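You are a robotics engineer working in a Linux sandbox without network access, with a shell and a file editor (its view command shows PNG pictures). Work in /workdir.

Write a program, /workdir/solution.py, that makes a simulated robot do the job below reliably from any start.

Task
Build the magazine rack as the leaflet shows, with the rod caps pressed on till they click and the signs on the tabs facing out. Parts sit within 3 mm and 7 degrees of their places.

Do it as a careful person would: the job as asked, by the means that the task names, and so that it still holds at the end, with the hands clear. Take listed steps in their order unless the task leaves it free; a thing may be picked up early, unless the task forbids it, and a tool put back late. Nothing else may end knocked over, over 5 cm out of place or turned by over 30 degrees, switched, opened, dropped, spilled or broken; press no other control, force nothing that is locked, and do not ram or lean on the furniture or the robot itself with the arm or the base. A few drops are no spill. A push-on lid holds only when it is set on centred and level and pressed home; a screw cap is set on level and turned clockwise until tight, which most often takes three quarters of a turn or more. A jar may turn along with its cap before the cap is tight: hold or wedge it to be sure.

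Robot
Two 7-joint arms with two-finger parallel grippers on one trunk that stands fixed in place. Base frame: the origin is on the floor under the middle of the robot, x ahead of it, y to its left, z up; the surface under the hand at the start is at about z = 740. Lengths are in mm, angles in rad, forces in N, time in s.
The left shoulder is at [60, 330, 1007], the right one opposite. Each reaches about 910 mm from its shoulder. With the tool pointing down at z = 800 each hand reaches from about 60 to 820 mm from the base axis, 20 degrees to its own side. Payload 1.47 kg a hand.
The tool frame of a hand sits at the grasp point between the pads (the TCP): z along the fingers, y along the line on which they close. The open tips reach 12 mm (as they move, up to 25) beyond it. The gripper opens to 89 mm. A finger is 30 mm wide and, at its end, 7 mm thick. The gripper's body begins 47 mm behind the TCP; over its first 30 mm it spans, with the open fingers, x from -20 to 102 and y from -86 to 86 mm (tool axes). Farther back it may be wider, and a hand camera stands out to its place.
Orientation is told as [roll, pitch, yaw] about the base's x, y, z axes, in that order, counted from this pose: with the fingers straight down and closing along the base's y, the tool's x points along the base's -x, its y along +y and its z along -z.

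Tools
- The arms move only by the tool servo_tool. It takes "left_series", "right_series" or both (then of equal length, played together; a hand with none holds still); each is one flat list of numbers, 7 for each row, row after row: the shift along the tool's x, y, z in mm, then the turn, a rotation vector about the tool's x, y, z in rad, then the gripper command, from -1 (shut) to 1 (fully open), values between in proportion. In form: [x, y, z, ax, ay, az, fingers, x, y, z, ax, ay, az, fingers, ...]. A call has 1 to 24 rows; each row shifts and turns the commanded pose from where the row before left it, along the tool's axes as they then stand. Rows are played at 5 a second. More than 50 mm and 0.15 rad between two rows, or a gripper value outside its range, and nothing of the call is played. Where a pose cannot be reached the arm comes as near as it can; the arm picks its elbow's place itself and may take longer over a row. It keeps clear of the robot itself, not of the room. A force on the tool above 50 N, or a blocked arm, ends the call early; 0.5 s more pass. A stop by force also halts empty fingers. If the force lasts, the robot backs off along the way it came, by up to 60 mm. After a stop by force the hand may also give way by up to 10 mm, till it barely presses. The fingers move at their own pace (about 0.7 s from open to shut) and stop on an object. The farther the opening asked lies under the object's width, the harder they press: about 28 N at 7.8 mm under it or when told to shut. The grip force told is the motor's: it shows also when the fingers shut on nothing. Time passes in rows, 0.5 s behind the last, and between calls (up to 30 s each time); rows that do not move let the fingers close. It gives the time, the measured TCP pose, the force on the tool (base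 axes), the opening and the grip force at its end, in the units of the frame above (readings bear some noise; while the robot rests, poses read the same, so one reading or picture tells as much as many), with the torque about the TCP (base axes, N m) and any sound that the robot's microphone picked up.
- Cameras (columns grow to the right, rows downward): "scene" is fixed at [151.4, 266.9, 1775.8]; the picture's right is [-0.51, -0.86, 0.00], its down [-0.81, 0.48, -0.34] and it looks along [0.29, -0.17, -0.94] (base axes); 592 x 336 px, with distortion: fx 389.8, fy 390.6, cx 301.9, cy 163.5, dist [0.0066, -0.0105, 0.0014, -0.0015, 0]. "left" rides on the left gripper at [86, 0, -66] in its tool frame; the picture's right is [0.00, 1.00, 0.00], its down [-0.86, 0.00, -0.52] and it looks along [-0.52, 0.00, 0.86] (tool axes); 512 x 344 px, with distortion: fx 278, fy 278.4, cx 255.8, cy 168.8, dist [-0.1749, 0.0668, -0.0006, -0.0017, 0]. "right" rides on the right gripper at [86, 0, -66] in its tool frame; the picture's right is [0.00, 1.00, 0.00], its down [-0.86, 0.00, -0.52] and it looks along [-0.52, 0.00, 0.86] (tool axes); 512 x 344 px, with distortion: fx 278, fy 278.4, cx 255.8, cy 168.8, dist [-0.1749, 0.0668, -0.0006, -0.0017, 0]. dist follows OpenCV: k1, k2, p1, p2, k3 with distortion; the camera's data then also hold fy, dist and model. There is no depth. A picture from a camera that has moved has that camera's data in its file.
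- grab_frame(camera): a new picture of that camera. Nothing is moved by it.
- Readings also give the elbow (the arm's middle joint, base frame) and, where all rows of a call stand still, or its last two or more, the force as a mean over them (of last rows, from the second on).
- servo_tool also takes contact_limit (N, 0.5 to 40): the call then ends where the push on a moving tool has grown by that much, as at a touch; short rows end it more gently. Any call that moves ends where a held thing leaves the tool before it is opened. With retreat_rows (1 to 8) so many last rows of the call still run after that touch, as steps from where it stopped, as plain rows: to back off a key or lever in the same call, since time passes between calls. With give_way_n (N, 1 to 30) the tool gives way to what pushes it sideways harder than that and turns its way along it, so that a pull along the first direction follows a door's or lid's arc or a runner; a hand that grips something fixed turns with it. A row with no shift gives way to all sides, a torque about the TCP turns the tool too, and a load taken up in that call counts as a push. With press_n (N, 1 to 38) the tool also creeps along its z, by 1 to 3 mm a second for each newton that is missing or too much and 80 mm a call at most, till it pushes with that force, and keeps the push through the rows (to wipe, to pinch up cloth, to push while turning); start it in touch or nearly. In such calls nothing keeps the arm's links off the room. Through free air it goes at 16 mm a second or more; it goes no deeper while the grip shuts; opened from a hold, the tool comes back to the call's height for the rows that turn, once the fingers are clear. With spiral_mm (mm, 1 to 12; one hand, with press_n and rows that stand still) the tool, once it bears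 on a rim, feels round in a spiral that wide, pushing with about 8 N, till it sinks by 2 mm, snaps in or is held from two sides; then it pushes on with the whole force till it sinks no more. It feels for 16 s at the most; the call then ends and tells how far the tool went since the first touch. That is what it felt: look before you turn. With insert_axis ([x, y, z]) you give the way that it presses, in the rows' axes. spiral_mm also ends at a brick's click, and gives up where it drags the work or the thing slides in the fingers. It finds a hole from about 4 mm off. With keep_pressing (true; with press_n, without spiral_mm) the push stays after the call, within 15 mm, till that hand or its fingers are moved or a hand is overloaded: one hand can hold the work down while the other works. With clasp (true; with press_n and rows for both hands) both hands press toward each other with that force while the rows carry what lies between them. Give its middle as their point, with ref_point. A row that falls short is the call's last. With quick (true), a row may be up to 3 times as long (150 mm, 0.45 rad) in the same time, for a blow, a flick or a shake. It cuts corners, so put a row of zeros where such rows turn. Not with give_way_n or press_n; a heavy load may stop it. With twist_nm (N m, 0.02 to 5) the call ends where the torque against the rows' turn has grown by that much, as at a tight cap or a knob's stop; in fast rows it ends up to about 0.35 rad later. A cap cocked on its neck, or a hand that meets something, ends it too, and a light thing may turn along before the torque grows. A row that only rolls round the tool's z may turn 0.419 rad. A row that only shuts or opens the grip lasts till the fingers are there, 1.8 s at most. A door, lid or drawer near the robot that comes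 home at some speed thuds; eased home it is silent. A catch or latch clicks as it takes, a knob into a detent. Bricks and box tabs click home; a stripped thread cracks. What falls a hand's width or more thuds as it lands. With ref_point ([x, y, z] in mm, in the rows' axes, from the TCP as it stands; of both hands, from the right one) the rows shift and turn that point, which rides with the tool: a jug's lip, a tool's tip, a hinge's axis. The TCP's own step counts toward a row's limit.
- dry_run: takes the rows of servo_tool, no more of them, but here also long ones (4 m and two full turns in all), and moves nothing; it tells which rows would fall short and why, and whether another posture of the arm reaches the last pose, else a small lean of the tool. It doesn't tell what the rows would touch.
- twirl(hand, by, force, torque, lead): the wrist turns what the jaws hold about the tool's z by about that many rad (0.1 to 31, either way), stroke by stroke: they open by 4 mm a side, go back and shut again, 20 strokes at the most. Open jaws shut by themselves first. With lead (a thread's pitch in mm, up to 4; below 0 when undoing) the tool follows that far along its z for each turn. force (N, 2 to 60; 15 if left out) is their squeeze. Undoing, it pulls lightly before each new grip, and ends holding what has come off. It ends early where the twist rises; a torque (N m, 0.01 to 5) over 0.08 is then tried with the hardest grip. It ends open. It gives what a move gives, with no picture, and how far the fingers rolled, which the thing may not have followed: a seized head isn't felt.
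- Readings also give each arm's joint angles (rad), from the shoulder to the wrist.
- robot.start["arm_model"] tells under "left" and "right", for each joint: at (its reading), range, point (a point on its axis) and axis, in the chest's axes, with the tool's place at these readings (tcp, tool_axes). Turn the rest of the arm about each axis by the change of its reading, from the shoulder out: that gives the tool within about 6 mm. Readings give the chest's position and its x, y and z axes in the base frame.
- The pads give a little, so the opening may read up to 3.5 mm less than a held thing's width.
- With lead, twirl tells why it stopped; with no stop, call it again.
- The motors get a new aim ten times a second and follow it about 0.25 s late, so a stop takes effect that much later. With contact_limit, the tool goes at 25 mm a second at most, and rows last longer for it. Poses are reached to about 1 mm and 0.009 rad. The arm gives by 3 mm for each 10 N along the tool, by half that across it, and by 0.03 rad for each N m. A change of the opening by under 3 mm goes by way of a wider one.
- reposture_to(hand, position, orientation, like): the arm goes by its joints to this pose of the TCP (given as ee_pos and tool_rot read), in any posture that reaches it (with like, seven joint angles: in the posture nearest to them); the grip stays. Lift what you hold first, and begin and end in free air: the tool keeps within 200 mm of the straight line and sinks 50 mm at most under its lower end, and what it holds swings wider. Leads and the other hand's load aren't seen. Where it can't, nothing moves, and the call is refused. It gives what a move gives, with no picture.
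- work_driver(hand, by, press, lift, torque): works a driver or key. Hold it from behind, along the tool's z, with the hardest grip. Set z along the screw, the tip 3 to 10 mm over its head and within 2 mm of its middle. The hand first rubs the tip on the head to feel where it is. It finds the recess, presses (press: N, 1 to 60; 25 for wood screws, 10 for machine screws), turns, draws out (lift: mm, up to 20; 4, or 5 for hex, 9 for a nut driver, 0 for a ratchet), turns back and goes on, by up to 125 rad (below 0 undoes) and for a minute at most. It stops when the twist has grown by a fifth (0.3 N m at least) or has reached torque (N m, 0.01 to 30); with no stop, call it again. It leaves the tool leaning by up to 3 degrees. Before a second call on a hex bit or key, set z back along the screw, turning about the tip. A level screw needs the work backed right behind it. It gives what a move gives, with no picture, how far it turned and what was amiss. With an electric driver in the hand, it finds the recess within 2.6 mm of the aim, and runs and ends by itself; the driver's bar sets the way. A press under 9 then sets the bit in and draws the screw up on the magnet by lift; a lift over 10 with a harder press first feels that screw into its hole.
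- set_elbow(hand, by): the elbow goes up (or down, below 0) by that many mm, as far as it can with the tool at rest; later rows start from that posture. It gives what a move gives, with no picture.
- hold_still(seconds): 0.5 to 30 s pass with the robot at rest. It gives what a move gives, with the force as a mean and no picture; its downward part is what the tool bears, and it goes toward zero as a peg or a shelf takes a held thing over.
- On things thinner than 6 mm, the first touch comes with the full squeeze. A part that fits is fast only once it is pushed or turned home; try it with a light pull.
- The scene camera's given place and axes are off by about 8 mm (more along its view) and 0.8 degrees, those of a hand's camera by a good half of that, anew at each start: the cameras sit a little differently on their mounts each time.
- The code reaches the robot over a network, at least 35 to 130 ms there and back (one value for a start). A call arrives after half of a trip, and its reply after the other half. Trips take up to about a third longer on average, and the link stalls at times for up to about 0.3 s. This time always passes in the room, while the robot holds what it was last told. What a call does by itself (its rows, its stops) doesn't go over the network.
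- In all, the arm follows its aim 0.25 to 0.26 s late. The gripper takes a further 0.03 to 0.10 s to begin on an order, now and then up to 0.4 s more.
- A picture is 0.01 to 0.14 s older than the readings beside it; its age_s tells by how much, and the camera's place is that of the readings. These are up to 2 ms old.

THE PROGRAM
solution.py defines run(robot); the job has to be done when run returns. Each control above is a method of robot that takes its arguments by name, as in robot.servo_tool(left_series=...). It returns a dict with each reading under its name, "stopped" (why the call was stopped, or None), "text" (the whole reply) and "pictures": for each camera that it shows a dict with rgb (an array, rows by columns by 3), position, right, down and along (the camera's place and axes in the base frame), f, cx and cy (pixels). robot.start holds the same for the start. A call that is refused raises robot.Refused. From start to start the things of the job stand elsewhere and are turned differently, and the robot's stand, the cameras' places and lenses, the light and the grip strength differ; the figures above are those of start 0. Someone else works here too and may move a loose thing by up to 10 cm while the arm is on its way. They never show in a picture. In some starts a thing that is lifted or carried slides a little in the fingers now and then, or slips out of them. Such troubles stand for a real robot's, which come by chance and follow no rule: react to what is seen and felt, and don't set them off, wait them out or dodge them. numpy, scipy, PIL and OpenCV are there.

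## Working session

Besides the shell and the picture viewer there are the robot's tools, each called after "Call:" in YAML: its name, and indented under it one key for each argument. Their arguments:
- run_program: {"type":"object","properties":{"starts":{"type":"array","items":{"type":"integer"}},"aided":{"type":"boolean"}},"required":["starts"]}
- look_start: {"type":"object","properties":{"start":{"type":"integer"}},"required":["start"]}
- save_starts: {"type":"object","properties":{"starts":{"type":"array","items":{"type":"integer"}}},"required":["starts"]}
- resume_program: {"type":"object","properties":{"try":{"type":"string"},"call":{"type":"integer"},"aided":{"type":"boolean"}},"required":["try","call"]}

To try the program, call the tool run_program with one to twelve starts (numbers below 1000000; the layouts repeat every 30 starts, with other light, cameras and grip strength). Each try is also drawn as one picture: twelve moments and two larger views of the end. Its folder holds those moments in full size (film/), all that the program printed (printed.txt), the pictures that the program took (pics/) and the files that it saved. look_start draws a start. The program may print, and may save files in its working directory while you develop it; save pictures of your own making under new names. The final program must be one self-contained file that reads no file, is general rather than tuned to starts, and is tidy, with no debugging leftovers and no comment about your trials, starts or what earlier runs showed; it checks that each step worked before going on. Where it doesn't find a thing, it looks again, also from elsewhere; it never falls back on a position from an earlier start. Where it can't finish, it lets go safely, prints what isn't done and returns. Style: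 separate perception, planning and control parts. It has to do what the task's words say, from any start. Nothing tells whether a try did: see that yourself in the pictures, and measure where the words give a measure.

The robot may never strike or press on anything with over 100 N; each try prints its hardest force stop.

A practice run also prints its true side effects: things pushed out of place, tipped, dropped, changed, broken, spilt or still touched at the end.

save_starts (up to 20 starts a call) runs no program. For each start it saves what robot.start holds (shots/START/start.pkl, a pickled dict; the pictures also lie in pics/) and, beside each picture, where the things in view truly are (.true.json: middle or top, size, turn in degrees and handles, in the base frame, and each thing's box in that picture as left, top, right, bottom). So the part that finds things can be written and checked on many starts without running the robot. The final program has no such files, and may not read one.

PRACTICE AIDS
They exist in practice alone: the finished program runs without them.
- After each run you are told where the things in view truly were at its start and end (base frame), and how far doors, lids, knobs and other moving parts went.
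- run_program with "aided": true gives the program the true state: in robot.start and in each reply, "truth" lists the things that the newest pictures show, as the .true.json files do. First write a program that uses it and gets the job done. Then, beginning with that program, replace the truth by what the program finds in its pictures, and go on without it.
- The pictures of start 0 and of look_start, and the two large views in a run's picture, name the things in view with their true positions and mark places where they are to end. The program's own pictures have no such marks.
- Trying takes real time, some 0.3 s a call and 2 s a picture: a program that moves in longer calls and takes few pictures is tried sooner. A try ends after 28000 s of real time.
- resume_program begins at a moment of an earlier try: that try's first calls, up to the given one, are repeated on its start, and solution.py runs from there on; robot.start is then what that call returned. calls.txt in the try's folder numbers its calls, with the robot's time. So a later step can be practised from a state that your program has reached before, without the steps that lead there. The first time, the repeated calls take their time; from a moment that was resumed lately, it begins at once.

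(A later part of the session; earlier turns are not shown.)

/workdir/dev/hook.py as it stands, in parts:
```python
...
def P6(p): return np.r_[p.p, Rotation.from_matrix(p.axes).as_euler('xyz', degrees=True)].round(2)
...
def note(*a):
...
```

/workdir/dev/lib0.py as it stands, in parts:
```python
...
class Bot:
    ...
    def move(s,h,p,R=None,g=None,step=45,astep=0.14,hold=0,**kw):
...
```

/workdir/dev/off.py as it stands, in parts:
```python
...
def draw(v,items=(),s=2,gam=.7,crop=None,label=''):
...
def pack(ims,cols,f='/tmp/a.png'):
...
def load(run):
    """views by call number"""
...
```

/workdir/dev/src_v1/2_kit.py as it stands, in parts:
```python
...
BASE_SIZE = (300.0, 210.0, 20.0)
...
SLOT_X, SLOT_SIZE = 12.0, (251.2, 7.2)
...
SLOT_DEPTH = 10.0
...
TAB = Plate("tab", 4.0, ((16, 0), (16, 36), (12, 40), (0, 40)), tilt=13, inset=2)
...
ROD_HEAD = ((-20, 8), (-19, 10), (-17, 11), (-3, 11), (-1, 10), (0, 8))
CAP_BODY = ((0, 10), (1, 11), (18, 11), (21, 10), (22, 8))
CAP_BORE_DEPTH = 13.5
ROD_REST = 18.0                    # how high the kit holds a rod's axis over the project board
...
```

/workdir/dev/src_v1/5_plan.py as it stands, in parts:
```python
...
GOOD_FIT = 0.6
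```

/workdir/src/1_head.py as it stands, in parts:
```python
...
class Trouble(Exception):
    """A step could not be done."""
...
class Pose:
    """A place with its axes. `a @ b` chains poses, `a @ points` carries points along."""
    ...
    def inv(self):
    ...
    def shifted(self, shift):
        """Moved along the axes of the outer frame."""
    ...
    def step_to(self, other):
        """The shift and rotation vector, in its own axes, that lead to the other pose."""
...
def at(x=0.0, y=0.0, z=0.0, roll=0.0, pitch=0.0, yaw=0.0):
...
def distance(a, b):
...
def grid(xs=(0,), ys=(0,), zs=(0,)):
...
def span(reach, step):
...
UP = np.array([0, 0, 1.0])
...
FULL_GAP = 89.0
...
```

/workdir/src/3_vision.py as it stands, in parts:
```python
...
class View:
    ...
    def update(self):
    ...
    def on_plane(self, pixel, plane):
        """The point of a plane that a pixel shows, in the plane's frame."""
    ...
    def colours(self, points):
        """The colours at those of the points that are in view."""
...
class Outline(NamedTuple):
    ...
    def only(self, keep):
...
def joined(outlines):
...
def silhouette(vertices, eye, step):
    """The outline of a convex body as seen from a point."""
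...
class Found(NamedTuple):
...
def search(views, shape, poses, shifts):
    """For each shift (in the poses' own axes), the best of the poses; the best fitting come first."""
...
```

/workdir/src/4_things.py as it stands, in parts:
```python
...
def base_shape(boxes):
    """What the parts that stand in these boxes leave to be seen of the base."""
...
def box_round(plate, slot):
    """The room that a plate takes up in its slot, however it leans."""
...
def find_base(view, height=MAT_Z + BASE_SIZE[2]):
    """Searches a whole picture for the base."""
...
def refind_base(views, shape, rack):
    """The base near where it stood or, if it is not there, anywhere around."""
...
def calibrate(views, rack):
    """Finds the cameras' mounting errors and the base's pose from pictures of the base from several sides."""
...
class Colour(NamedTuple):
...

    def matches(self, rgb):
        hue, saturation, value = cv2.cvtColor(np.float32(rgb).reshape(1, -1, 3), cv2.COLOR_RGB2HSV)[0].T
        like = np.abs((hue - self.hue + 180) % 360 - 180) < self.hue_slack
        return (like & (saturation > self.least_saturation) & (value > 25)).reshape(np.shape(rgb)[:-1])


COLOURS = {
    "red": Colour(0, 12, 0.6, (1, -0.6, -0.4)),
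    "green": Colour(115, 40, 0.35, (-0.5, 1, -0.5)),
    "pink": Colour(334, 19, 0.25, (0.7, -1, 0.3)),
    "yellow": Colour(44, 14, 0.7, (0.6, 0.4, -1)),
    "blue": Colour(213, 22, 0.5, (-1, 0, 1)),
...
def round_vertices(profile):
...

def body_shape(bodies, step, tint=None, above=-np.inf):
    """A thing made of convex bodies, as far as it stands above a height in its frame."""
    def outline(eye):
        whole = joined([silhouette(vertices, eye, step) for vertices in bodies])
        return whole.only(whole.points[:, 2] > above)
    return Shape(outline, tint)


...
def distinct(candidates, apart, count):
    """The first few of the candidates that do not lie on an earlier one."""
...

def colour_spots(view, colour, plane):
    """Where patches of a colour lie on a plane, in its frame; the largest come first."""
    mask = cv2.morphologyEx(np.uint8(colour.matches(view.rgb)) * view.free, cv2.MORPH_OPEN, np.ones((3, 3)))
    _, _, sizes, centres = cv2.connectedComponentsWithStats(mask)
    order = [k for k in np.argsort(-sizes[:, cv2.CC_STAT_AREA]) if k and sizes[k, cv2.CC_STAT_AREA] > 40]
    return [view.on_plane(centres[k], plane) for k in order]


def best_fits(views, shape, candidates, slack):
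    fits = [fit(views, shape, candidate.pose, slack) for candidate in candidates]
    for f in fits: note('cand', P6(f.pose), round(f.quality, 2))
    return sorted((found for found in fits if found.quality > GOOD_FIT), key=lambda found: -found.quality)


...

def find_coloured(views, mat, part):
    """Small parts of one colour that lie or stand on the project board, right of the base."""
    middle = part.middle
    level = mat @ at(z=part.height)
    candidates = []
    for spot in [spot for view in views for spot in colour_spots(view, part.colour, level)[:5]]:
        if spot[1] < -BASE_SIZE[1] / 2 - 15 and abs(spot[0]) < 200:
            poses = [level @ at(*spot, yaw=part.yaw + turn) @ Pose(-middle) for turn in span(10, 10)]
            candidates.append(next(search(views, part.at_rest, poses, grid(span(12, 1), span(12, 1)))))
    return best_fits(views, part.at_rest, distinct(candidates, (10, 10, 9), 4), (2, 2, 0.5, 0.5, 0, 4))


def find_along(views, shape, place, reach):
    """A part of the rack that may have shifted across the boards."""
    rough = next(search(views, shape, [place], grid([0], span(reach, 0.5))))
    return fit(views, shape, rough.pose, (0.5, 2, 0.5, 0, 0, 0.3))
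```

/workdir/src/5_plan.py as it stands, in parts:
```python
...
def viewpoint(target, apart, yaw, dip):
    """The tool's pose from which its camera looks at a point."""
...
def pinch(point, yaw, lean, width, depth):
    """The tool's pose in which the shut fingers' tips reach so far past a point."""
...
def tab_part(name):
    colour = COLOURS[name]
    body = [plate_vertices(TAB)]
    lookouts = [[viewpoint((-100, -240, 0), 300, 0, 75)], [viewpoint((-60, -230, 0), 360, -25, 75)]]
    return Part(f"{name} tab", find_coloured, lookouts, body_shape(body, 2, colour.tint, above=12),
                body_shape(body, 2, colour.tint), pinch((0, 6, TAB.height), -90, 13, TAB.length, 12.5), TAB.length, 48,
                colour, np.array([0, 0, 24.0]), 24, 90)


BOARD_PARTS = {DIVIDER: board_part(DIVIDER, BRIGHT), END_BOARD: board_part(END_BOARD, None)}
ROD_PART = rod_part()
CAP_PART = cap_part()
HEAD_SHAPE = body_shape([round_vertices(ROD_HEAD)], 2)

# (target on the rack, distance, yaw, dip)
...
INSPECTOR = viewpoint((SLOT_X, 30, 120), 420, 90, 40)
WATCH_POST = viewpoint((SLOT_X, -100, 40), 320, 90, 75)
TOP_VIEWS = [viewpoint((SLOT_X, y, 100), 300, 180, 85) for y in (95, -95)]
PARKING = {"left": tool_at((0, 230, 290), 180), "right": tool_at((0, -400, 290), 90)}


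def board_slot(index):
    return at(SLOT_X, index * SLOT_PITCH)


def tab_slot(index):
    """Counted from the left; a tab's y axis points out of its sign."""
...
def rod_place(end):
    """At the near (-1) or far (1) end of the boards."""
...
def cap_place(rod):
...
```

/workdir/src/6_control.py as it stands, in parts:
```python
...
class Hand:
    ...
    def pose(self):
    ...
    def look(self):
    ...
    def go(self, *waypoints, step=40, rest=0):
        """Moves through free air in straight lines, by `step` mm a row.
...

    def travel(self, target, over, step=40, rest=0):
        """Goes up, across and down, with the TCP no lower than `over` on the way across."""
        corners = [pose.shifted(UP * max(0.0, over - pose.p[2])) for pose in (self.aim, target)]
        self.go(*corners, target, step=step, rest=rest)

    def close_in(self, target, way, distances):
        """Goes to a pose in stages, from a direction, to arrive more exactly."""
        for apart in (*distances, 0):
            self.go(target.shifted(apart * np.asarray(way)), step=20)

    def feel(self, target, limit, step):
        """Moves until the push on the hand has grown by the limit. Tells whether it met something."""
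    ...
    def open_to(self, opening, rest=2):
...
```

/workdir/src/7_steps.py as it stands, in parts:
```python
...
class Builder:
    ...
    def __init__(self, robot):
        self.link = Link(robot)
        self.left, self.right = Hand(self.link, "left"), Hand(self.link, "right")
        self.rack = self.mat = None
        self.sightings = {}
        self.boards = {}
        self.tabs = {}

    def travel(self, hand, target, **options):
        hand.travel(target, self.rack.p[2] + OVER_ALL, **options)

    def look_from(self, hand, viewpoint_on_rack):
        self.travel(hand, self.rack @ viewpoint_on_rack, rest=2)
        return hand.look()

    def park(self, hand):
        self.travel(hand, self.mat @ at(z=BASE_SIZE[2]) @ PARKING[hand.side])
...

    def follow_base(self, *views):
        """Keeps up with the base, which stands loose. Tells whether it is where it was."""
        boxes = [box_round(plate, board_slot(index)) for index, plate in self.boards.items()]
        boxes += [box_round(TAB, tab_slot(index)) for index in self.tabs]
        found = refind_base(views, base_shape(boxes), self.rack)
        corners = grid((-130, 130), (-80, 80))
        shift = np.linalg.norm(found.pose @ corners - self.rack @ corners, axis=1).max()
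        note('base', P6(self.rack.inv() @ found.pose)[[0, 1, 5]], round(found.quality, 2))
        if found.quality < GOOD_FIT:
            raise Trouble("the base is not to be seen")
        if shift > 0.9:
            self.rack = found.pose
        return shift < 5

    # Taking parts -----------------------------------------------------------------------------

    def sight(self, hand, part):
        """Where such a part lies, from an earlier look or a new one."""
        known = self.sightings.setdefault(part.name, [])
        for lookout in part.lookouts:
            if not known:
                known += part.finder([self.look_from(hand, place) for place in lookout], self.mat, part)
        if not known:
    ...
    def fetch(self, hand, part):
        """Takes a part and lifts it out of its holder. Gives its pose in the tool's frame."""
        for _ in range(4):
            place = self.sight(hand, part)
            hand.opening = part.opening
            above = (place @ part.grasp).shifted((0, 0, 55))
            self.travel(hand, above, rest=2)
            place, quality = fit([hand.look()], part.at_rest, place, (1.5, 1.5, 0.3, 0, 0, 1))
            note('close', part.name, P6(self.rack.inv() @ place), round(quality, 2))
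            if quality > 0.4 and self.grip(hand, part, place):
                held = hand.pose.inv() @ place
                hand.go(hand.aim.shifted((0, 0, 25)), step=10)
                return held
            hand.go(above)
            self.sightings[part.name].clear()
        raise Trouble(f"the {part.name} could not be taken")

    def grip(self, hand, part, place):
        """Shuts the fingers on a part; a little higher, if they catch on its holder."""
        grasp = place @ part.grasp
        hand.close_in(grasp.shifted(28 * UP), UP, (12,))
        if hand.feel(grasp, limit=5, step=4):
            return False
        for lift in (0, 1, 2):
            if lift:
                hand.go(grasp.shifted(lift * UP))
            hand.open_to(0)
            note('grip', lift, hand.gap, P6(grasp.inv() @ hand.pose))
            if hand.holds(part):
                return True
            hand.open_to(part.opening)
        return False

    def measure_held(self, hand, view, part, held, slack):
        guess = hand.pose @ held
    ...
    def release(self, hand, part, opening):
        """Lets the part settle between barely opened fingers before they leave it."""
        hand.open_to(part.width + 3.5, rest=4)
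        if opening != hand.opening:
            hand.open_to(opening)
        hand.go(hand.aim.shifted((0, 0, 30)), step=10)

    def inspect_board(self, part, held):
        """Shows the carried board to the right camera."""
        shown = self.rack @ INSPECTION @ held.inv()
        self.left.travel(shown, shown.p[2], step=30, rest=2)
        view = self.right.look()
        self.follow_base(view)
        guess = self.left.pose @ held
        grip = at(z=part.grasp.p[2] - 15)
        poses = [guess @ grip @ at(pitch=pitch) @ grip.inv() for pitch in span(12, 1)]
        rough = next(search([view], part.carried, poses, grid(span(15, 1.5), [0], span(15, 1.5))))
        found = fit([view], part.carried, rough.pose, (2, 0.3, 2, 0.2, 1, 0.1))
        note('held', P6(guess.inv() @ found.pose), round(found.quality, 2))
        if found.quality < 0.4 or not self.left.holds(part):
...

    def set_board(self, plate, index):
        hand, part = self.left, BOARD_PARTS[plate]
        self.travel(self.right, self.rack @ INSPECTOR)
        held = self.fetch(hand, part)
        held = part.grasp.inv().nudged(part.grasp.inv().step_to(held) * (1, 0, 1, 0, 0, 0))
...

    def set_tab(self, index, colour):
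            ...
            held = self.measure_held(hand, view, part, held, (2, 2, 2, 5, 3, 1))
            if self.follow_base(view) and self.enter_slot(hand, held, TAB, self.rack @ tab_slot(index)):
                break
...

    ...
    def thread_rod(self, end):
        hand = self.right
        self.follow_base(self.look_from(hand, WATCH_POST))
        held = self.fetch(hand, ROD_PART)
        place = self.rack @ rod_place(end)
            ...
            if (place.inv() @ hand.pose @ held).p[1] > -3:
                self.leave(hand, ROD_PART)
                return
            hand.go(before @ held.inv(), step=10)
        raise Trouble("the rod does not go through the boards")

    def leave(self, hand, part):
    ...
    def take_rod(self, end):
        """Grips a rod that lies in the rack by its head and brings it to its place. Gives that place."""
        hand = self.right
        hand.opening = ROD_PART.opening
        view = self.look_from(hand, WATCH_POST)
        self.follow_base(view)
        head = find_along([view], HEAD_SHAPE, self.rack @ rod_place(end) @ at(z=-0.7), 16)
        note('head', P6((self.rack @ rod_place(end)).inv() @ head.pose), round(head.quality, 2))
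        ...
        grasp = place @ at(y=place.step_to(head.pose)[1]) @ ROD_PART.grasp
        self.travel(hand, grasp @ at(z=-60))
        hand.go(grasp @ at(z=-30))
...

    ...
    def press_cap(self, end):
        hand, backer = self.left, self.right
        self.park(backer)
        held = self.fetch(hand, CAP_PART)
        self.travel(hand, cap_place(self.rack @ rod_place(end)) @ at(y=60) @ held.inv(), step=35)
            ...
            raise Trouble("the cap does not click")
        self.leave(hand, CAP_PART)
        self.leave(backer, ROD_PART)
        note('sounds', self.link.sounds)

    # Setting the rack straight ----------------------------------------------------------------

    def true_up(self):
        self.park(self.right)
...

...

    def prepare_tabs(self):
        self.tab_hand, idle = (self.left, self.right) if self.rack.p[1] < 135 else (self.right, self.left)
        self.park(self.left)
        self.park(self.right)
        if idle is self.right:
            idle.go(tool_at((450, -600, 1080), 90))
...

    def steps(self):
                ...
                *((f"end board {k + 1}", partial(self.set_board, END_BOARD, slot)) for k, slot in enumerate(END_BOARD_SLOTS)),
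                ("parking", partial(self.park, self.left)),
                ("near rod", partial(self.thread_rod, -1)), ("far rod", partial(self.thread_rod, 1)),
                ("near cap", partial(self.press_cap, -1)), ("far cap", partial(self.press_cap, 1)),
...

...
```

```bash
cd /workdir && cat runs/016_start3/notes.txt
```

```text
[230] ===== near cap
[233] cand [ 439.71 -170.85  759.7     0.37   -0.     -0.44] 0.9
[233] cand [ 439.7  -251.53  759.61    0.15   -0.01    0.08] 1.0
[235] close rod cap [ -25.21 -311.27   -8.85    0.16    0.     -0.59] 1.0
[239] grip 0 29.0 [-0.17  0.36  0.56  0.38 -0.06 -0.15]
[242] grip 1 22.1 [-0.42  0.16 -0.52  0.09 -0.46 -0.21]
[246] base [-0.26 -0.07 -0.01] 0.9
[246] head [-0.66  4.6  -0.56 -0.   -0.   -0.07] 0.74
[253] held [ 0.13  0.79  0.93 -1.02  0.    0.55] 0.9
[257] False [-0.2   2.37  0.19  0.06  0.06 -0.11] [0.0, 0.2, -0.6] [-0.6, -0.6, 0.2] [-0.42 -0.05  0.72] 
[258] None [ 0.1   1.17  0.39  0.06  0.06 -0.11] [1.2, 1.7, 1.5] [-1.0, -3.7, 0.0] [-0.32  0.05  0.52] snap
[259] eased [ 0.18  0.99  0.46 -0.17  0.11 -0.12] [-0.5, 0.6, 2.3] [-0.6, -0.9, 0.1] [-0.32  0.05  0.62] snap
[263] sounds snap
[263] ===== far cap
[266] close rod cap [ -25.36 -231.3    -8.75    0.38    0.     -0.88] 0.68
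[270] grip 0 22.3 [ 0.31 -0.06 -0.36  0.02 -0.28  0.14]
[274] base [-0.47 -0.23 -0.05] 0.97
[274] head [-0.3  -3.12 -0.87  0.   -0.    0.11] 0.9
[281] held [-0.25  1.23  0.96  0.28 -0.    0.07] 0.78
[285] False [-0.01  1.95 -0.28 -0.13  0.18  0.02] [0.5, 1.9, 2.3] [-0.6, -3.0, 3.1] [ 0.47 -1.36  0.92] 
[286] None [-0.31  1.59 -0.11 -0.02  0.18  0.02] [-0.2, 2.1, 0.4] [-0.6, -2.4, 2.8] [ 0.52 -0.86  0.92] 
[287] None [-0.51  1.09  0.29 -0.02  0.18  0.02] [0.1, 4.8, 0.9] [-1.6, -5.7, 3.7] [ 0.52 -0.7   0.94] snap
[288] eased [-1.33  1.35  0.42 -0.13  0.12  0.2 ] [2.6, 0.5, 1.1] [-0.2, -1.0, 1.9] [ 0.27 -0.57  0.99] snap
[292] sounds snap
[292] ===== true
[297] base [-0.49 -0.1  -0.03] 0.84
[297]   lean 1 [-0.16  8.38 -0.05] 1.0
[297]   lean 0 [-0.02  8.42  0.01] 0.98
[297]   lean -1 [-0.04 -0.51  0.04] 0.96
[297]   lean -2 [-0.   -0.22  0.37] 0.89
[297]   lean 2 [-0.26 -0.38 -0.08] 0.84
[297]   rod -1 [-0.62 -0.76  0.26] 1.0 [-1.05 -0.19  0.31] 0.64
[297]   rod 1 [-0.46 -0.48 -0.11] 0.84 [-0.04 -0.2  -0.12] 0.91
[307] base [-0.26  0.03  0.04] 0.85
[307]   lean 1 [-0.17 -0.43 -0.  ] 1.0
[307]   lean 0 [-0.14 -0.44  0.29] 0.98
[307]   lean -1 [ 0.01 -0.4   0.2 ] 0.95
[307]   lean -2 [ 0.13 -0.    0.35] 0.88
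[307]   lean 2 [-0.52 -3.47 -0.06] 0.97
[307]   rod -1 [-0.35 -4.61  0.15] 1.0 [-0.66 -4.48  0.17] 0.69
[307]   rod 1 [-0.24 -4.75 -0.07] 1.0 [ 0.12 -4.26 -0.1 ] 0.7
[317] base [-0.12  0.23 -0.06] 0.85
[317]   lean 1 [-0.17 -0.26 -0.33] 1.0
[317]   lean 0 [-0.05 -0.3  -0.19] 0.97
[317]   lean -1 [-0.13 -0.36 -0.24] 0.97
[317]   lean -2 [0.06 2.18 0.04] 0.94
[317]   lean 2 [-0.33 -0.34 -0.36] 0.92
[317]   rod -1 [-0.15 -3.19  0.07] 1.0 [-1.06  2.68  0.3 ] 0.55
[317]   rod 1 [-0.08 -3.3  -0.03] 1.0 [-0.1   2.   -0.15] 0.62
[317] ===== prep
[321] ===== green tab
[323] cand [ 354.85 -231.23  748.46    0.22    0.01   90.27] 1.0
[325] close green tab [-110.54 -291.19  -20.26    0.22    0.     89.83] 1.0
[329] grip 0 31.6 [-0.12 -0.03 -0.31 -0.07  0.18 -0.24]
[332] held [-0.25 -0.   -1.36  3.46  0.03  0.79] 0.6
[332] base [-0.12  0.03  0.02] 0.85
[336] peck 0.0 True [-13.6   -0.81  -1.7 ] [-0.9, -0.7, 0.0]
[338] peck 0.1 False [-12.39  -0.22  -5.41] [-1.0, 0.4, -0.2]
[339] wall True -0.06 [0.3, 1.0, -0.3]
[341] level [ 0.05  0.03 -5.84 -0.22  0.23 -0.23] [2.5, -0.1, 1.0] [-0.02, -0.08, 0.02]
[344] tab [-1.31 -0.15 -0.49  0.6   1.49 -1.43] 0.67
[346] pressed True [-0.44 -0.38 -0.38 -0.2  -0.17  0.2 ] [ 0.34 -0.38  0.47] [0.6, 0.4, 0.5]
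[347] ===== pink tab
[349] cand [ 354.75 -104.25  748.4     0.57    0.01   89.56] 0.98
[351] close pink tab [-110.68 -165.03  -20.29    0.58   -0.     89.81] 1.0
[355] grip 0 32.0 [ 0.39 -0.19  0.09 -0.1  -0.35  0.12]
[358] held [-0.84 -0.94  0.66 -1.61  0.83 -0.02] 0.9
[358] base [-0.31 -0.16  0.07] 0.94
[362] peck 0.0 False [-13.53   0.11  -4.56] [0.0, 0.6, -0.5]
[363] wall True -0.91 [-0.1, 0.7, -0.7]
[365] level [-1.   -0.29 -5.57  0.05  0.04  0.15] [0.2, 1.2, 0.7] [0.01, 0.03, 0.01]
[368] tab [ 0.09 -0.2  -0.56  0.65  0.11 -0.04] 0.98
[370] pressed True [-0.05 -0.88 -0.15 -0.15 -0.   -0.08] [ 0.02 -0.88  0.16] [0.4, 0.8, 0.0]
[371] ===== yellow tab
[375] Not done: yellow tab, since no yellow tab is to be seen
```

```bash
cd /workdir && cat > /tmp/h.py <<'E'
exec(open('dev/off.py').read())
log,V=load('016_start3')
cal=[V[k] for k in list(V)[:10]]
rack=calibrate(cal,find_base(cal[0]).pose).pose
for v in V.values(): v.update()
ks=[k for k in V if k>300]; print(ks)
ims=[draw(V[k],s=1.3,label=k,gam=.8) for k in (274,315,317,332,373,375)]
pack(ims,3)
mat=rack@at(z=-20)
for k in (373,375):
    v=V[k]
    pts=mat@grid([-112],np.arange(-366,-340,5),[20,30,36])
    c=v.colours(pts); print(k,cv2.cvtColor(np.float32(c)[None],cv2.COLOR_RGB2HSV)[0].round(2)[:8])
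    print(colour_spots(v,COLOURS['yellow'],mat@at(z=24)))
E
python3 /tmp/h.py
```

```text
[305, 307, 315, 317, 323, 325, 332, 344, 349, 351, 358, 368, 373, 375]
373 [[ 40.3    0.64  60.53]
 [ 39.1    0.86  65.52]
 [ 43.91   0.8  112.59]
 [ 39.06   0.44  68.89]
 [ 40.32   0.79  68.13]
 [ 43.96   0.76 118.19]
 [ 39.65   0.43  64.39]
 [ 39.72   0.75  62.48]]
[array([-101.39,  -34.54,    0.  ]), array([-95.32,  24.64,   0.  ]), array([-54.84,  33.67,   0.  ])]
375 [[ 40.81   0.79  63.32]
 [ 44.07   0.6  125.  ]
 [ 46.24   0.54 165.95]
 [ 42.47   0.77  59.44]
 [ 44.54   0.77  95.26]
 [ 45.73   0.59 155.72]
 [ 41.84   0.66  72.55]
 [ 46.14   0.66 100.28]]
[array([-101.5 ,  -28.63,    0.  ]), array([-78.45, -14.54,   0.  ]), array([-12.78,   8.36,   0.  ]), array([-96.51,  30.22,   0.  ])]
```

View /tmp/a.png

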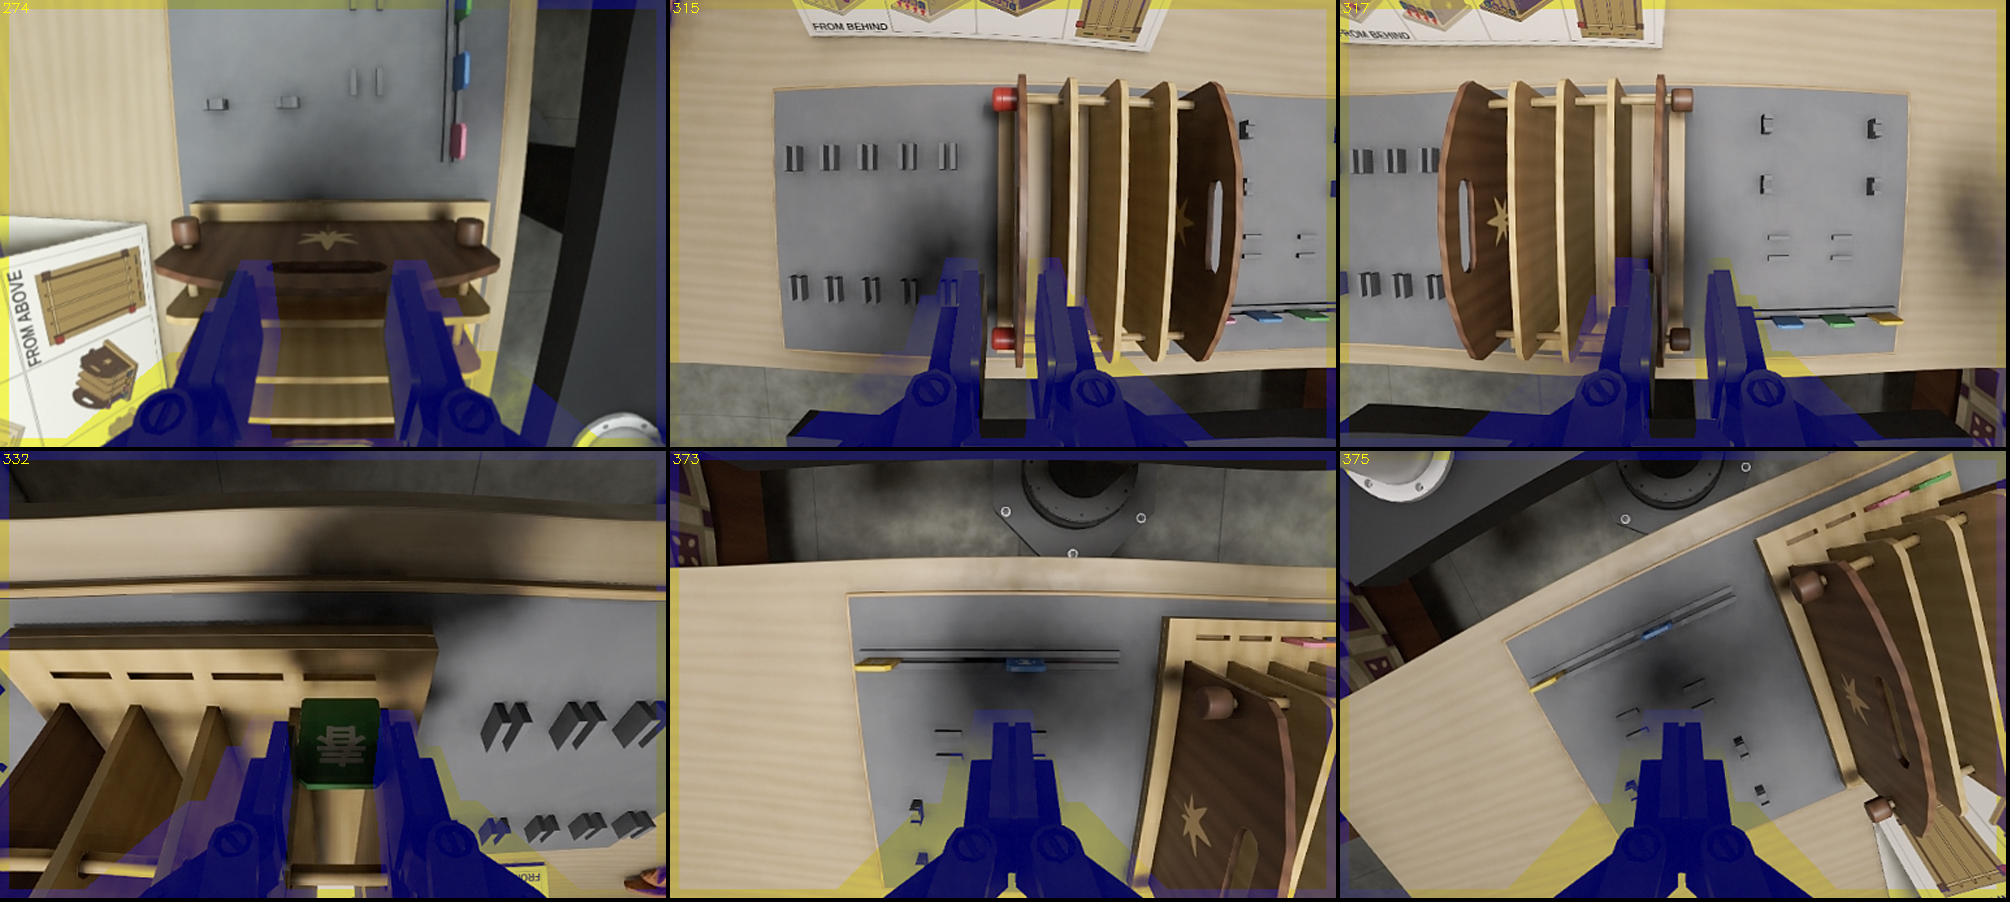

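```bash
cd /workdir && python3 - <<'E'
s=open('src/6_control.py').read()
a=s.index('    def travel('); b=s.index('    def close_in(')
s=s[:a]+'''    def travel(self, target, over, opening=None, step=40, rest=0):
        """Goes up, across and down, with the TCP no lower than `over` on the way across, where the fingers move."""
        up, across = (pose.shifted(UP * max(0.0, over - pose.p[2])) for pose in (self.aim, target))
        if opening not in (None, self.opening):
            if distance(self.aim, up) > 5:
                self.go(up, step=step)
            self.opening, up = opening, self.aim
        self.go(up, across, target, step=step, rest=rest)

'''+s[b:]
open('src/6_control.py','w').write(s)

s=open('src/4_things.py').read()
s=s.replace('''    def matches(self, rgb):
        hue, saturation, value = cv2.cvtColor(np.float32(rgb).reshape(1, -1, 3), cv2.COLOR_RGB2HSV)[0].T
        like = np.abs((hue - self.hue + 180) % 360 - 180) < self.hue_slack
        return (like & (saturation > self.least_saturation) & (value > 25)).reshape(np.shape(rgb)[:-1])
''','''    def matches(self, rgb, leeway=0.0):
        hue, saturation, value = cv2.cvtColor(np.float32(rgb).reshape(1, -1, 3), cv2.COLOR_RGB2HSV)[0].T
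        like = np.abs((hue - self.hue + 180) % 360 - 180) < self.hue_slack
        return (like & (saturation > self.least_saturation - leeway) & (value > 15)).reshape(np.shape(rgb)[:-1])
''')
a=s.index('def colour_spots('); b=s.index('def best_fits(')
s=s[:a]+'''def colour_spots(view, colour, plane):
    """Where patches of a colour lie on a plane, in its frame; the purest and largest come first."""
    for leeway in (0, 0.1, 0.2):
        mask = cv2.morphologyEx(np.uint8(colour.matches(view.rgb, leeway)) * view.free, cv2.MORPH_OPEN, np.ones((3, 3)))
        _, _, sizes, centres = cv2.connectedComponentsWithStats(mask)
        areas = sizes[:, cv2.CC_STAT_AREA]
        yield from (view.on_plane(centres[k], plane) for k in np.argsort(-areas) if k and 30 < areas[k] < 5000)


'''+s[b:]
a=s.index('def find_coloured('); b=s.index('def find_along(')
s=s[:a]+'''def find_coloured(views, mat, part):
    """Small parts of one colour that lie or stand on the project board, right of the base."""
    level = mat @ at(z=part.height)
    spots = [Found(level @ Pose(spot), 1) for view in views for spot in colour_spots(view, part.colour, level)
             if -550 < spot[1] < -BASE_SIZE[1] / 2 - 15 and abs(spot[0]) < 220]
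    candidates = []
    for spot, _ in distinct(spots, (8, 8, 9), 6):
        poses = [spot @ at(yaw=part.yaw + turn) @ Pose(-part.middle) for turn in span(10, 10)]
        candidates.append(next(search(views, part.at_rest, poses, grid(span(12, 1), span(12, 1)))))
    return best_fits(views, part.at_rest, distinct(candidates, (10, 10, 9), 4), (2, 2, 0.5, 0.5, 0, 4))


'''+s[b:]
s=s.replace('''def body_shape(bodies, step, tint=None, above=-np.inf):
    """A thing made of convex bodies, as far as it stands above a height in its frame."""
    def outline(eye):
        whole = joined([silhouette(vertices, eye, step) for vertices in bodies])
        return whole.only(whole.points[:, 2] > above)''','''def body_shape(bodies, step, tint=None, shown=None):
    """A thing made of convex bodies; `shown` picks the points of its outline that nothing covers."""
    def outline(eye):
        whole = joined([silhouette(vertices, eye, step) for vertices in bodies])
        return whole.only(shown(*whole.points.T)) if shown else whole''')
open('src/4_things.py','w').write(s)

s=open('src/5_plan.py').read()
s=s.replace("body_shape(body, 2, colour.tint, above=12)","body_shape(body, 2, colour.tint, lambda x, y, z: z > 12)")
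s=s.replace("[[viewpoint((-100, -240, 0), 300, 0, 75)], [viewpoint((-60, -230, 0), 360, -25, 75)]]","[[viewpoint((-105, -250, 0), 270, 0, 66)], [viewpoint((-90, -240, 0), 340, -25, 68)]]")
s=s.replace("HEAD_SHAPE = body_shape([round_vertices(ROD_HEAD)], 2)\n","""HEAD_END = body_shape([round_vertices(ROD_HEAD)], 2, None, lambda x, y, z: y < -5)
CAP_END = body_shape([round_vertices(CAP_BODY)], 2, CAP_PART.colour.tint, lambda x, y, z: y > 8)
""")
s=s.replace("TOP_VIEWS = [viewpoint((SLOT_X, y, 100), 300, 180, 85) for y in (95, -95)]\n","TOP_VIEWS = [viewpoint((SLOT_X, y, 100), 300, 180, 85) for y in (40, 115, -115)]\n")
s=s.replace('''def board_slot(index):''','''def base_lookouts(side, yaw):
    """Further places from which a hand sees the base, without turning much."""
    y = 70 if side == "left" else -70
    return [viewpoint((-20, y, 0), 380, yaw, 80), viewpoint((0, y, 0), 430, yaw, 70)]


def board_slot(index):''')
open('src/5_plan.py','w').write(s)

s=open('src/2_kit.py').read()
s=s.replace('CAP_BORE_DEPTH = 13.5','CAP_BORE_DEPTH = 13.0')
open('src/2_kit.py','w').write(s)

s=open('src/7_steps.py').read()
s=s.replace('''    def look_from(self, hand, viewpoint_on_rack):
        self.travel(hand, self.rack @ viewpoint_on_rack, rest=2)
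        return hand.look()
''','''    def look_from(self, hand, viewpoint_on_rack):
        opening = None if hand in self.loads else FULL_GAP
        self.travel(hand, self.rack @ viewpoint_on_rack, opening=opening, rest=2)
        return hand.look()
''')
s=s.replace('''        self.tabs = {}
''','''        self.tabs = {}
        self.loads = {}
''')
a=s.index('    def follow_base('); b=s.index('    # Taking parts')
s=s[:a]+'''    def follow_base(self, hand, view):
        """Keeps up with the base, which stands loose. Tells whether the picture showed it about where it was."""
        boxes = [box_round(plate, board_slot(index)) for index, plate in self.boards.items()]
        shape = base_shape(boxes + [box_round(TAB, tab_slot(index)) for index in self.tabs])
        found = first = refind_base([view], shape, self.rack)
        for lookout in base_lookouts(hand.side, (self.rack.inv() @ hand.aim).yaw):
            if found.quality < GOOD_FIT:
                note('base lost', found.quality)
                found = refind_base([self.look_from(hand, lookout)], shape, self.rack)
        note('base', P6(self.rack.inv() @ found.pose)[[0, 1, 5]], round(found.quality, 2))
        if found.quality < GOOD_FIT:
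            raise Trouble("the base is not to be seen")
        corners = grid((-130, 130), (-80, 80))
        shift = np.linalg.norm(found.pose @ corners - self.rack @ corners, axis=1).max()
        if shift > 0.9:
            self.rack = found.pose
        return found is first and shift < 5

'''+s[b:]
s=s.replace('''            hand.opening = part.opening
            above = (place @ part.grasp).shifted((0, 0, 55))
            self.travel(hand, above, rest=2)
''','''            above = (place @ part.grasp).shifted((0, 0, 55))
            self.travel(hand, above, opening=part.opening, rest=2)
''')
s=s.replace('''                held = hand.pose.inv() @ place
''','''                held = hand.pose.inv() @ place
                self.loads[hand] = part, hand.aim
''')
s=s.replace('''        hand.open_to(part.width + 3.5, rest=4)
''','''        hand.open_to(part.width + 3.5, rest=4)
        self.loads.pop(hand, None)
''')
s=s.replace('''        view = self.right.look()
        self.follow_base(view)
''','''        view = self.look_from(self.right, INSPECTOR)
        self.follow_base(self.right, view)
''')
s=s.replace("self.follow_base(view) and","self.follow_base(hand, view) and")
s=s.replace('''        self.follow_base(self.look_from(hand, WATCH_POST))
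''','''        self.park(self.left)
        self.follow_base(hand, self.look_from(hand, WATCH_POST))
''')
s=s.replace('''                self.leave(hand, ROD_PART)
                return
''','''                self.straighten_boards(end)
                self.leave(hand, ROD_PART)
                return
''')
s=s.replace('''        hand.open_to(part.opening)
        hand.go(hand.aim @ at(z=-50), step=15)
''','''        hand.open_to(part.opening)
        self.loads.pop(hand, None)
        hand.go(hand.aim @ at(z=-50), step=15)
''')
s=s.replace('''        hand.opening = ROD_PART.opening
        view = self.look_from(hand, WATCH_POST)
        self.follow_base(view)
        head = find_along([view], HEAD_SHAPE,''','''        view = self.look_from(hand, WATCH_POST)
        self.follow_base(hand, view)
        head = find_along([view], HEAD_END,''')
s=s.replace("self.travel(hand, grasp @ at(z=-60))","self.travel(hand, grasp @ at(z=-60), opening=ROD_PART.opening)")
s=s.replace('''        self.leave(hand, CAP_PART)
        self.leave(backer, ROD_PART)
''','''        self.leave(hand, CAP_PART)
        self.straighten_boards(end)
        self.leave(backer, ROD_PART)
''')
s=s.replace('''        self.park(backer)
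        held = self.fetch(hand, CAP_PART)''','''        self.park(backer)
        held = self.fetch(hand, CAP_PART)''')
a=s.index('    def true_up('); b=s.index('    def prepare_tabs(')
s=s[:a]+'''    def leans(self, views):
        """How far the top of each board lies to the left of its slot."""
        leans = {}
        for index, plate in self.boards.items():
            seated = self.rack @ board_slot(index) @ at(z=-SLOT_DEPTH)
            found = find_along(views, BOARD_PARTS[plate].at_rest, seated, 19)
            leans[index] = seated.step_to(found.pose)[1], found.quality
        note('  leans', [(k, round(float(a), 1), round(float(b), 2)) for k, (a, b) in sorted(leans.items())])
        return {k: v[0] for k, v in leans.items()}

    def straighten_boards(self, end):
        """Stands up the boards that a rod has dragged along, while the right hand still holds that rod."""
        for _ in range(10):
            view = self.look_from(self.left, TOP_VIEWS[0])
            self.follow_base(self.left, view)
            index, lean = max(self.leans([view]).items(), key=lambda item: abs(item[1]))
            if abs(lean) < 2.8:
                break
            self.straighten(index, lean, -45 * end)
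        self.park(self.left)

    def straighten(self, index, lean, x):
        """Takes a board's top loosely between the fingers and brings it over its slot."""
        hand, plate = self.left, self.boards[index]
        top = self.rack @ board_slot(index) @ at(x, z=plate.height - SLOT_DEPTH)
        grasp = pinch((0, 0, 0), 180, 0, plate.thickness, 10)
        self.travel(hand, top @ at(y=lean, z=25) @ grasp, opening=20)
        if not hand.feel(top @ at(y=lean) @ grasp, limit=4, step=4):
            hand.open_to(plate.thickness + 3.5)
            hand.go(top @ at(y=-1.5 * np.sign(lean)) @ grasp, step=2, rest=2)
            hand.open_to(18)
        hand.go(hand.aim.shifted(25 * UP), step=10)

    def true_up(self):
        for _ in range(5):
            self.park(self.right)
            views = [self.look_from(self.left, place) for place in TOP_VIEWS[1:]]
            self.follow_base(self.left, views[1])
            leans = self.leans(views)
            offs = {}
            for end in (-1, 1):
                rod = self.rack @ rod_place(end) @ at(z=-0.7)
                head = find_along(views[1:], HEAD_END, rod, 16)
                cap = find_along(views[:1], CAP_END, cap_place(rod), 16)
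                offs[end] = rod.step_to(head.pose)[1] + 0.6
                note('  rod', end, P6(rod.inv() @ head.pose)[:3], round(head.quality, 2), P6(cap_place(rod).inv() @ cap.pose)[:3], round(cap.quality, 2))
            end = max(offs, key=lambda end: abs(offs[end]))
            if abs(offs[end]) < 1.6 and max(map(abs, leans.values())) < 3.5:
                return
            self.park(self.left)
            self.take_rod(end)
            self.straighten_boards(end)
            self.leave(self.right, ROD_PART)
        raise Trouble("the boards and rods do not stay in their places")

'''+s[b:]
s=s.replace('''                ("parking", partial(self.park, self.left)),
''','')
s=s.replace('''        self.travel(self.right, self.rack @ INSPECTOR)
''','''        self.travel(self.right, self.rack @ INSPECTOR)
''')
open('src/7_steps.py','w').write(s)
E
./build.sh ""
```

```text
(no output)
```

Call:
run_program:
  starts: [3,31]

```text
start 3: the program ran to its end; ended at 720 s after 460 calls; force stops 0; side effects: none; picture: runs/017_start3/film.png
truly, at the start (base frame, mm): end board middle [465.0, 367.0, 829.0], turned -90.0 degrees; divider middle [465.0, 415.0, 811.0], turned -90.0 degrees; divider middle [465.0, 319.0, 811.0], turned -90.0 degrees; divider middle [465.0, 223.0, 811.0], turned -90.0 degrees; end board middle [465.0, 271.0, 829.0], turned -90.0 degrees; tie rod middle [516.0, -205.0, 767.0], turned 0.0 degrees; tie rod middle [586.0, -205.0, 767.0], turned 0.0 degrees; season tab middle [355.0, -231.0, 769.0], turned -90.0 degrees; season tab middle [355.0, -105.0, 769.0], turned -90.0 degrees; season tab middle [355.0, -294.0, 769.0], turned -90.0 degrees; season tab middle [355.0, -168.0, 769.0], turned -90.0 degrees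; rod cap middle [440.0, -159.0, 760.0], turned -90.0 degrees; rod cap middle [440.0, -239.0, 760.0], turned -90.0 degrees; rack base middle [465.0, 60.0, 759.0], turned -90.0 degrees; rack project board middle [465.0, 60.0, 754.0], turned -90.0 degrees; rack leaflet middle [784.0, 187.0, 873.0], turned -93.0 degrees
truly, at the end (base frame, mm): end board middle [477.0, -24.0, 839.0], turned -90.0 degrees; divider middle [477.0, 18.0, 821.0], turned -90.0 degrees; divider middle [477.0, 102.0, 821.0], turned -90.0 degrees; divider middle [477.0, 60.0, 821.0], turned -90.0 degrees; end board middle [477.0, 144.0, 839.0], turned -90.0 degrees; tie rod middle [589.0, 57.0, 843.0], turned 0.0 degrees; tie rod middle [365.0, 56.0, 843.0], turned 0.0 degrees; season tab middle [331.0, 123.0, 779.0], turned -90.0 degrees; season tab middle [331.0, 81.0, 779.0], turned -90.0 degrees; season tab middle [317.0, 39.0, 771.0], turned -91.0 degrees; season tab middle [331.0, -3.0, 779.0], turned -90.0 degrees; rod cap middle [588.0, 160.0, 843.0], turned 156.0 degrees; rod cap middle [364.0, 159.0, 843.0], turned 180.0 degrees; rack base middle [465.0, 60.0, 759.0], turned -90.0 degrees; rack project board middle [465.0, 60.0, 754.0], turned -90.0 degrees

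start 31: the program ran to its end; ended at 40 s after 22 calls; force stops 0; side effects: none; picture: runs/017_start31/film.png
truly, at the start (base frame, mm): end board middle [415.0, 517.0, 829.0], turned -90.0 degrees; divider middle [415.0, 565.0, 811.0], turned -90.0 degrees; divider middle [415.0, 469.0, 811.0], turned -90.0 degrees; divider middle [415.0, 373.0, 811.0], turned -90.0 degrees; end board middle [415.0, 421.0, 829.0], turned -90.0 degrees; tie rod middle [465.0, -55.0, 767.0], turned 0.0 degrees; tie rod middle [535.0, -55.0, 767.0], turned 0.0 degrees; season tab middle [305.0, -81.0, 769.0], turned -90.0 degrees; season tab middle [305.0, 45.0, 769.0], turned -90.0 degrees; season tab middle [305.0, -144.0, 769.0], turned -90.0 degrees; season tab middle [305.0, -18.0, 769.0], turned -90.0 degrees; rod cap middle [390.0, -9.0, 760.0], turned -90.0 degrees; rod cap middle [390.0, -89.0, 760.0], turned -90.0 degrees; rack base middle [415.0, 210.0, 759.0], turned -90.0 degrees; rack project board middle [415.0, 210.0, 754.0], turned -90.0 degrees
truly, at the end (base frame, mm): end board middle [415.0, 517.0, 829.0], turned -90.0 degrees; divider middle [415.0, 565.0, 811.0], turned -90.0 degrees; divider middle [415.0, 469.0, 811.0], turned -90.0 degrees; divider middle [415.0, 373.0, 811.0], turned -90.0 degrees; end board middle [415.0, 421.0, 829.0], turned -90.0 degrees; tie rod middle [465.0, -55.0, 767.0], turned 0.0 degrees; tie rod middle [535.0, -55.0, 767.0], turned 0.0 degrees; season tab middle [305.0, -81.0, 769.0], turned -90.0 degrees; season tab middle [305.0, 45.0, 769.0], turned -90.0 degrees; season tab middle [305.0, -144.0, 769.0], turned -90.0 degrees; season tab middle [305.0, -18.0, 769.0], turned -90.0 degrees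; rod cap middle [390.0, -9.0, 760.0], turned -90.0 degrees; rod cap middle [390.0, -89.0, 760.0], turned -90.0 degrees; rack base middle [415.0, 210.0, 759.0], turned -90.0 degrees; rack project board middle [415.0, 210.0, 754.0], turned -90.0 degrees; rack leaflet middle [762.0, 327.0, 873.0], turned -101.0 degrees
Not done: finding the base, since the right hand did not get through: out of reach
```

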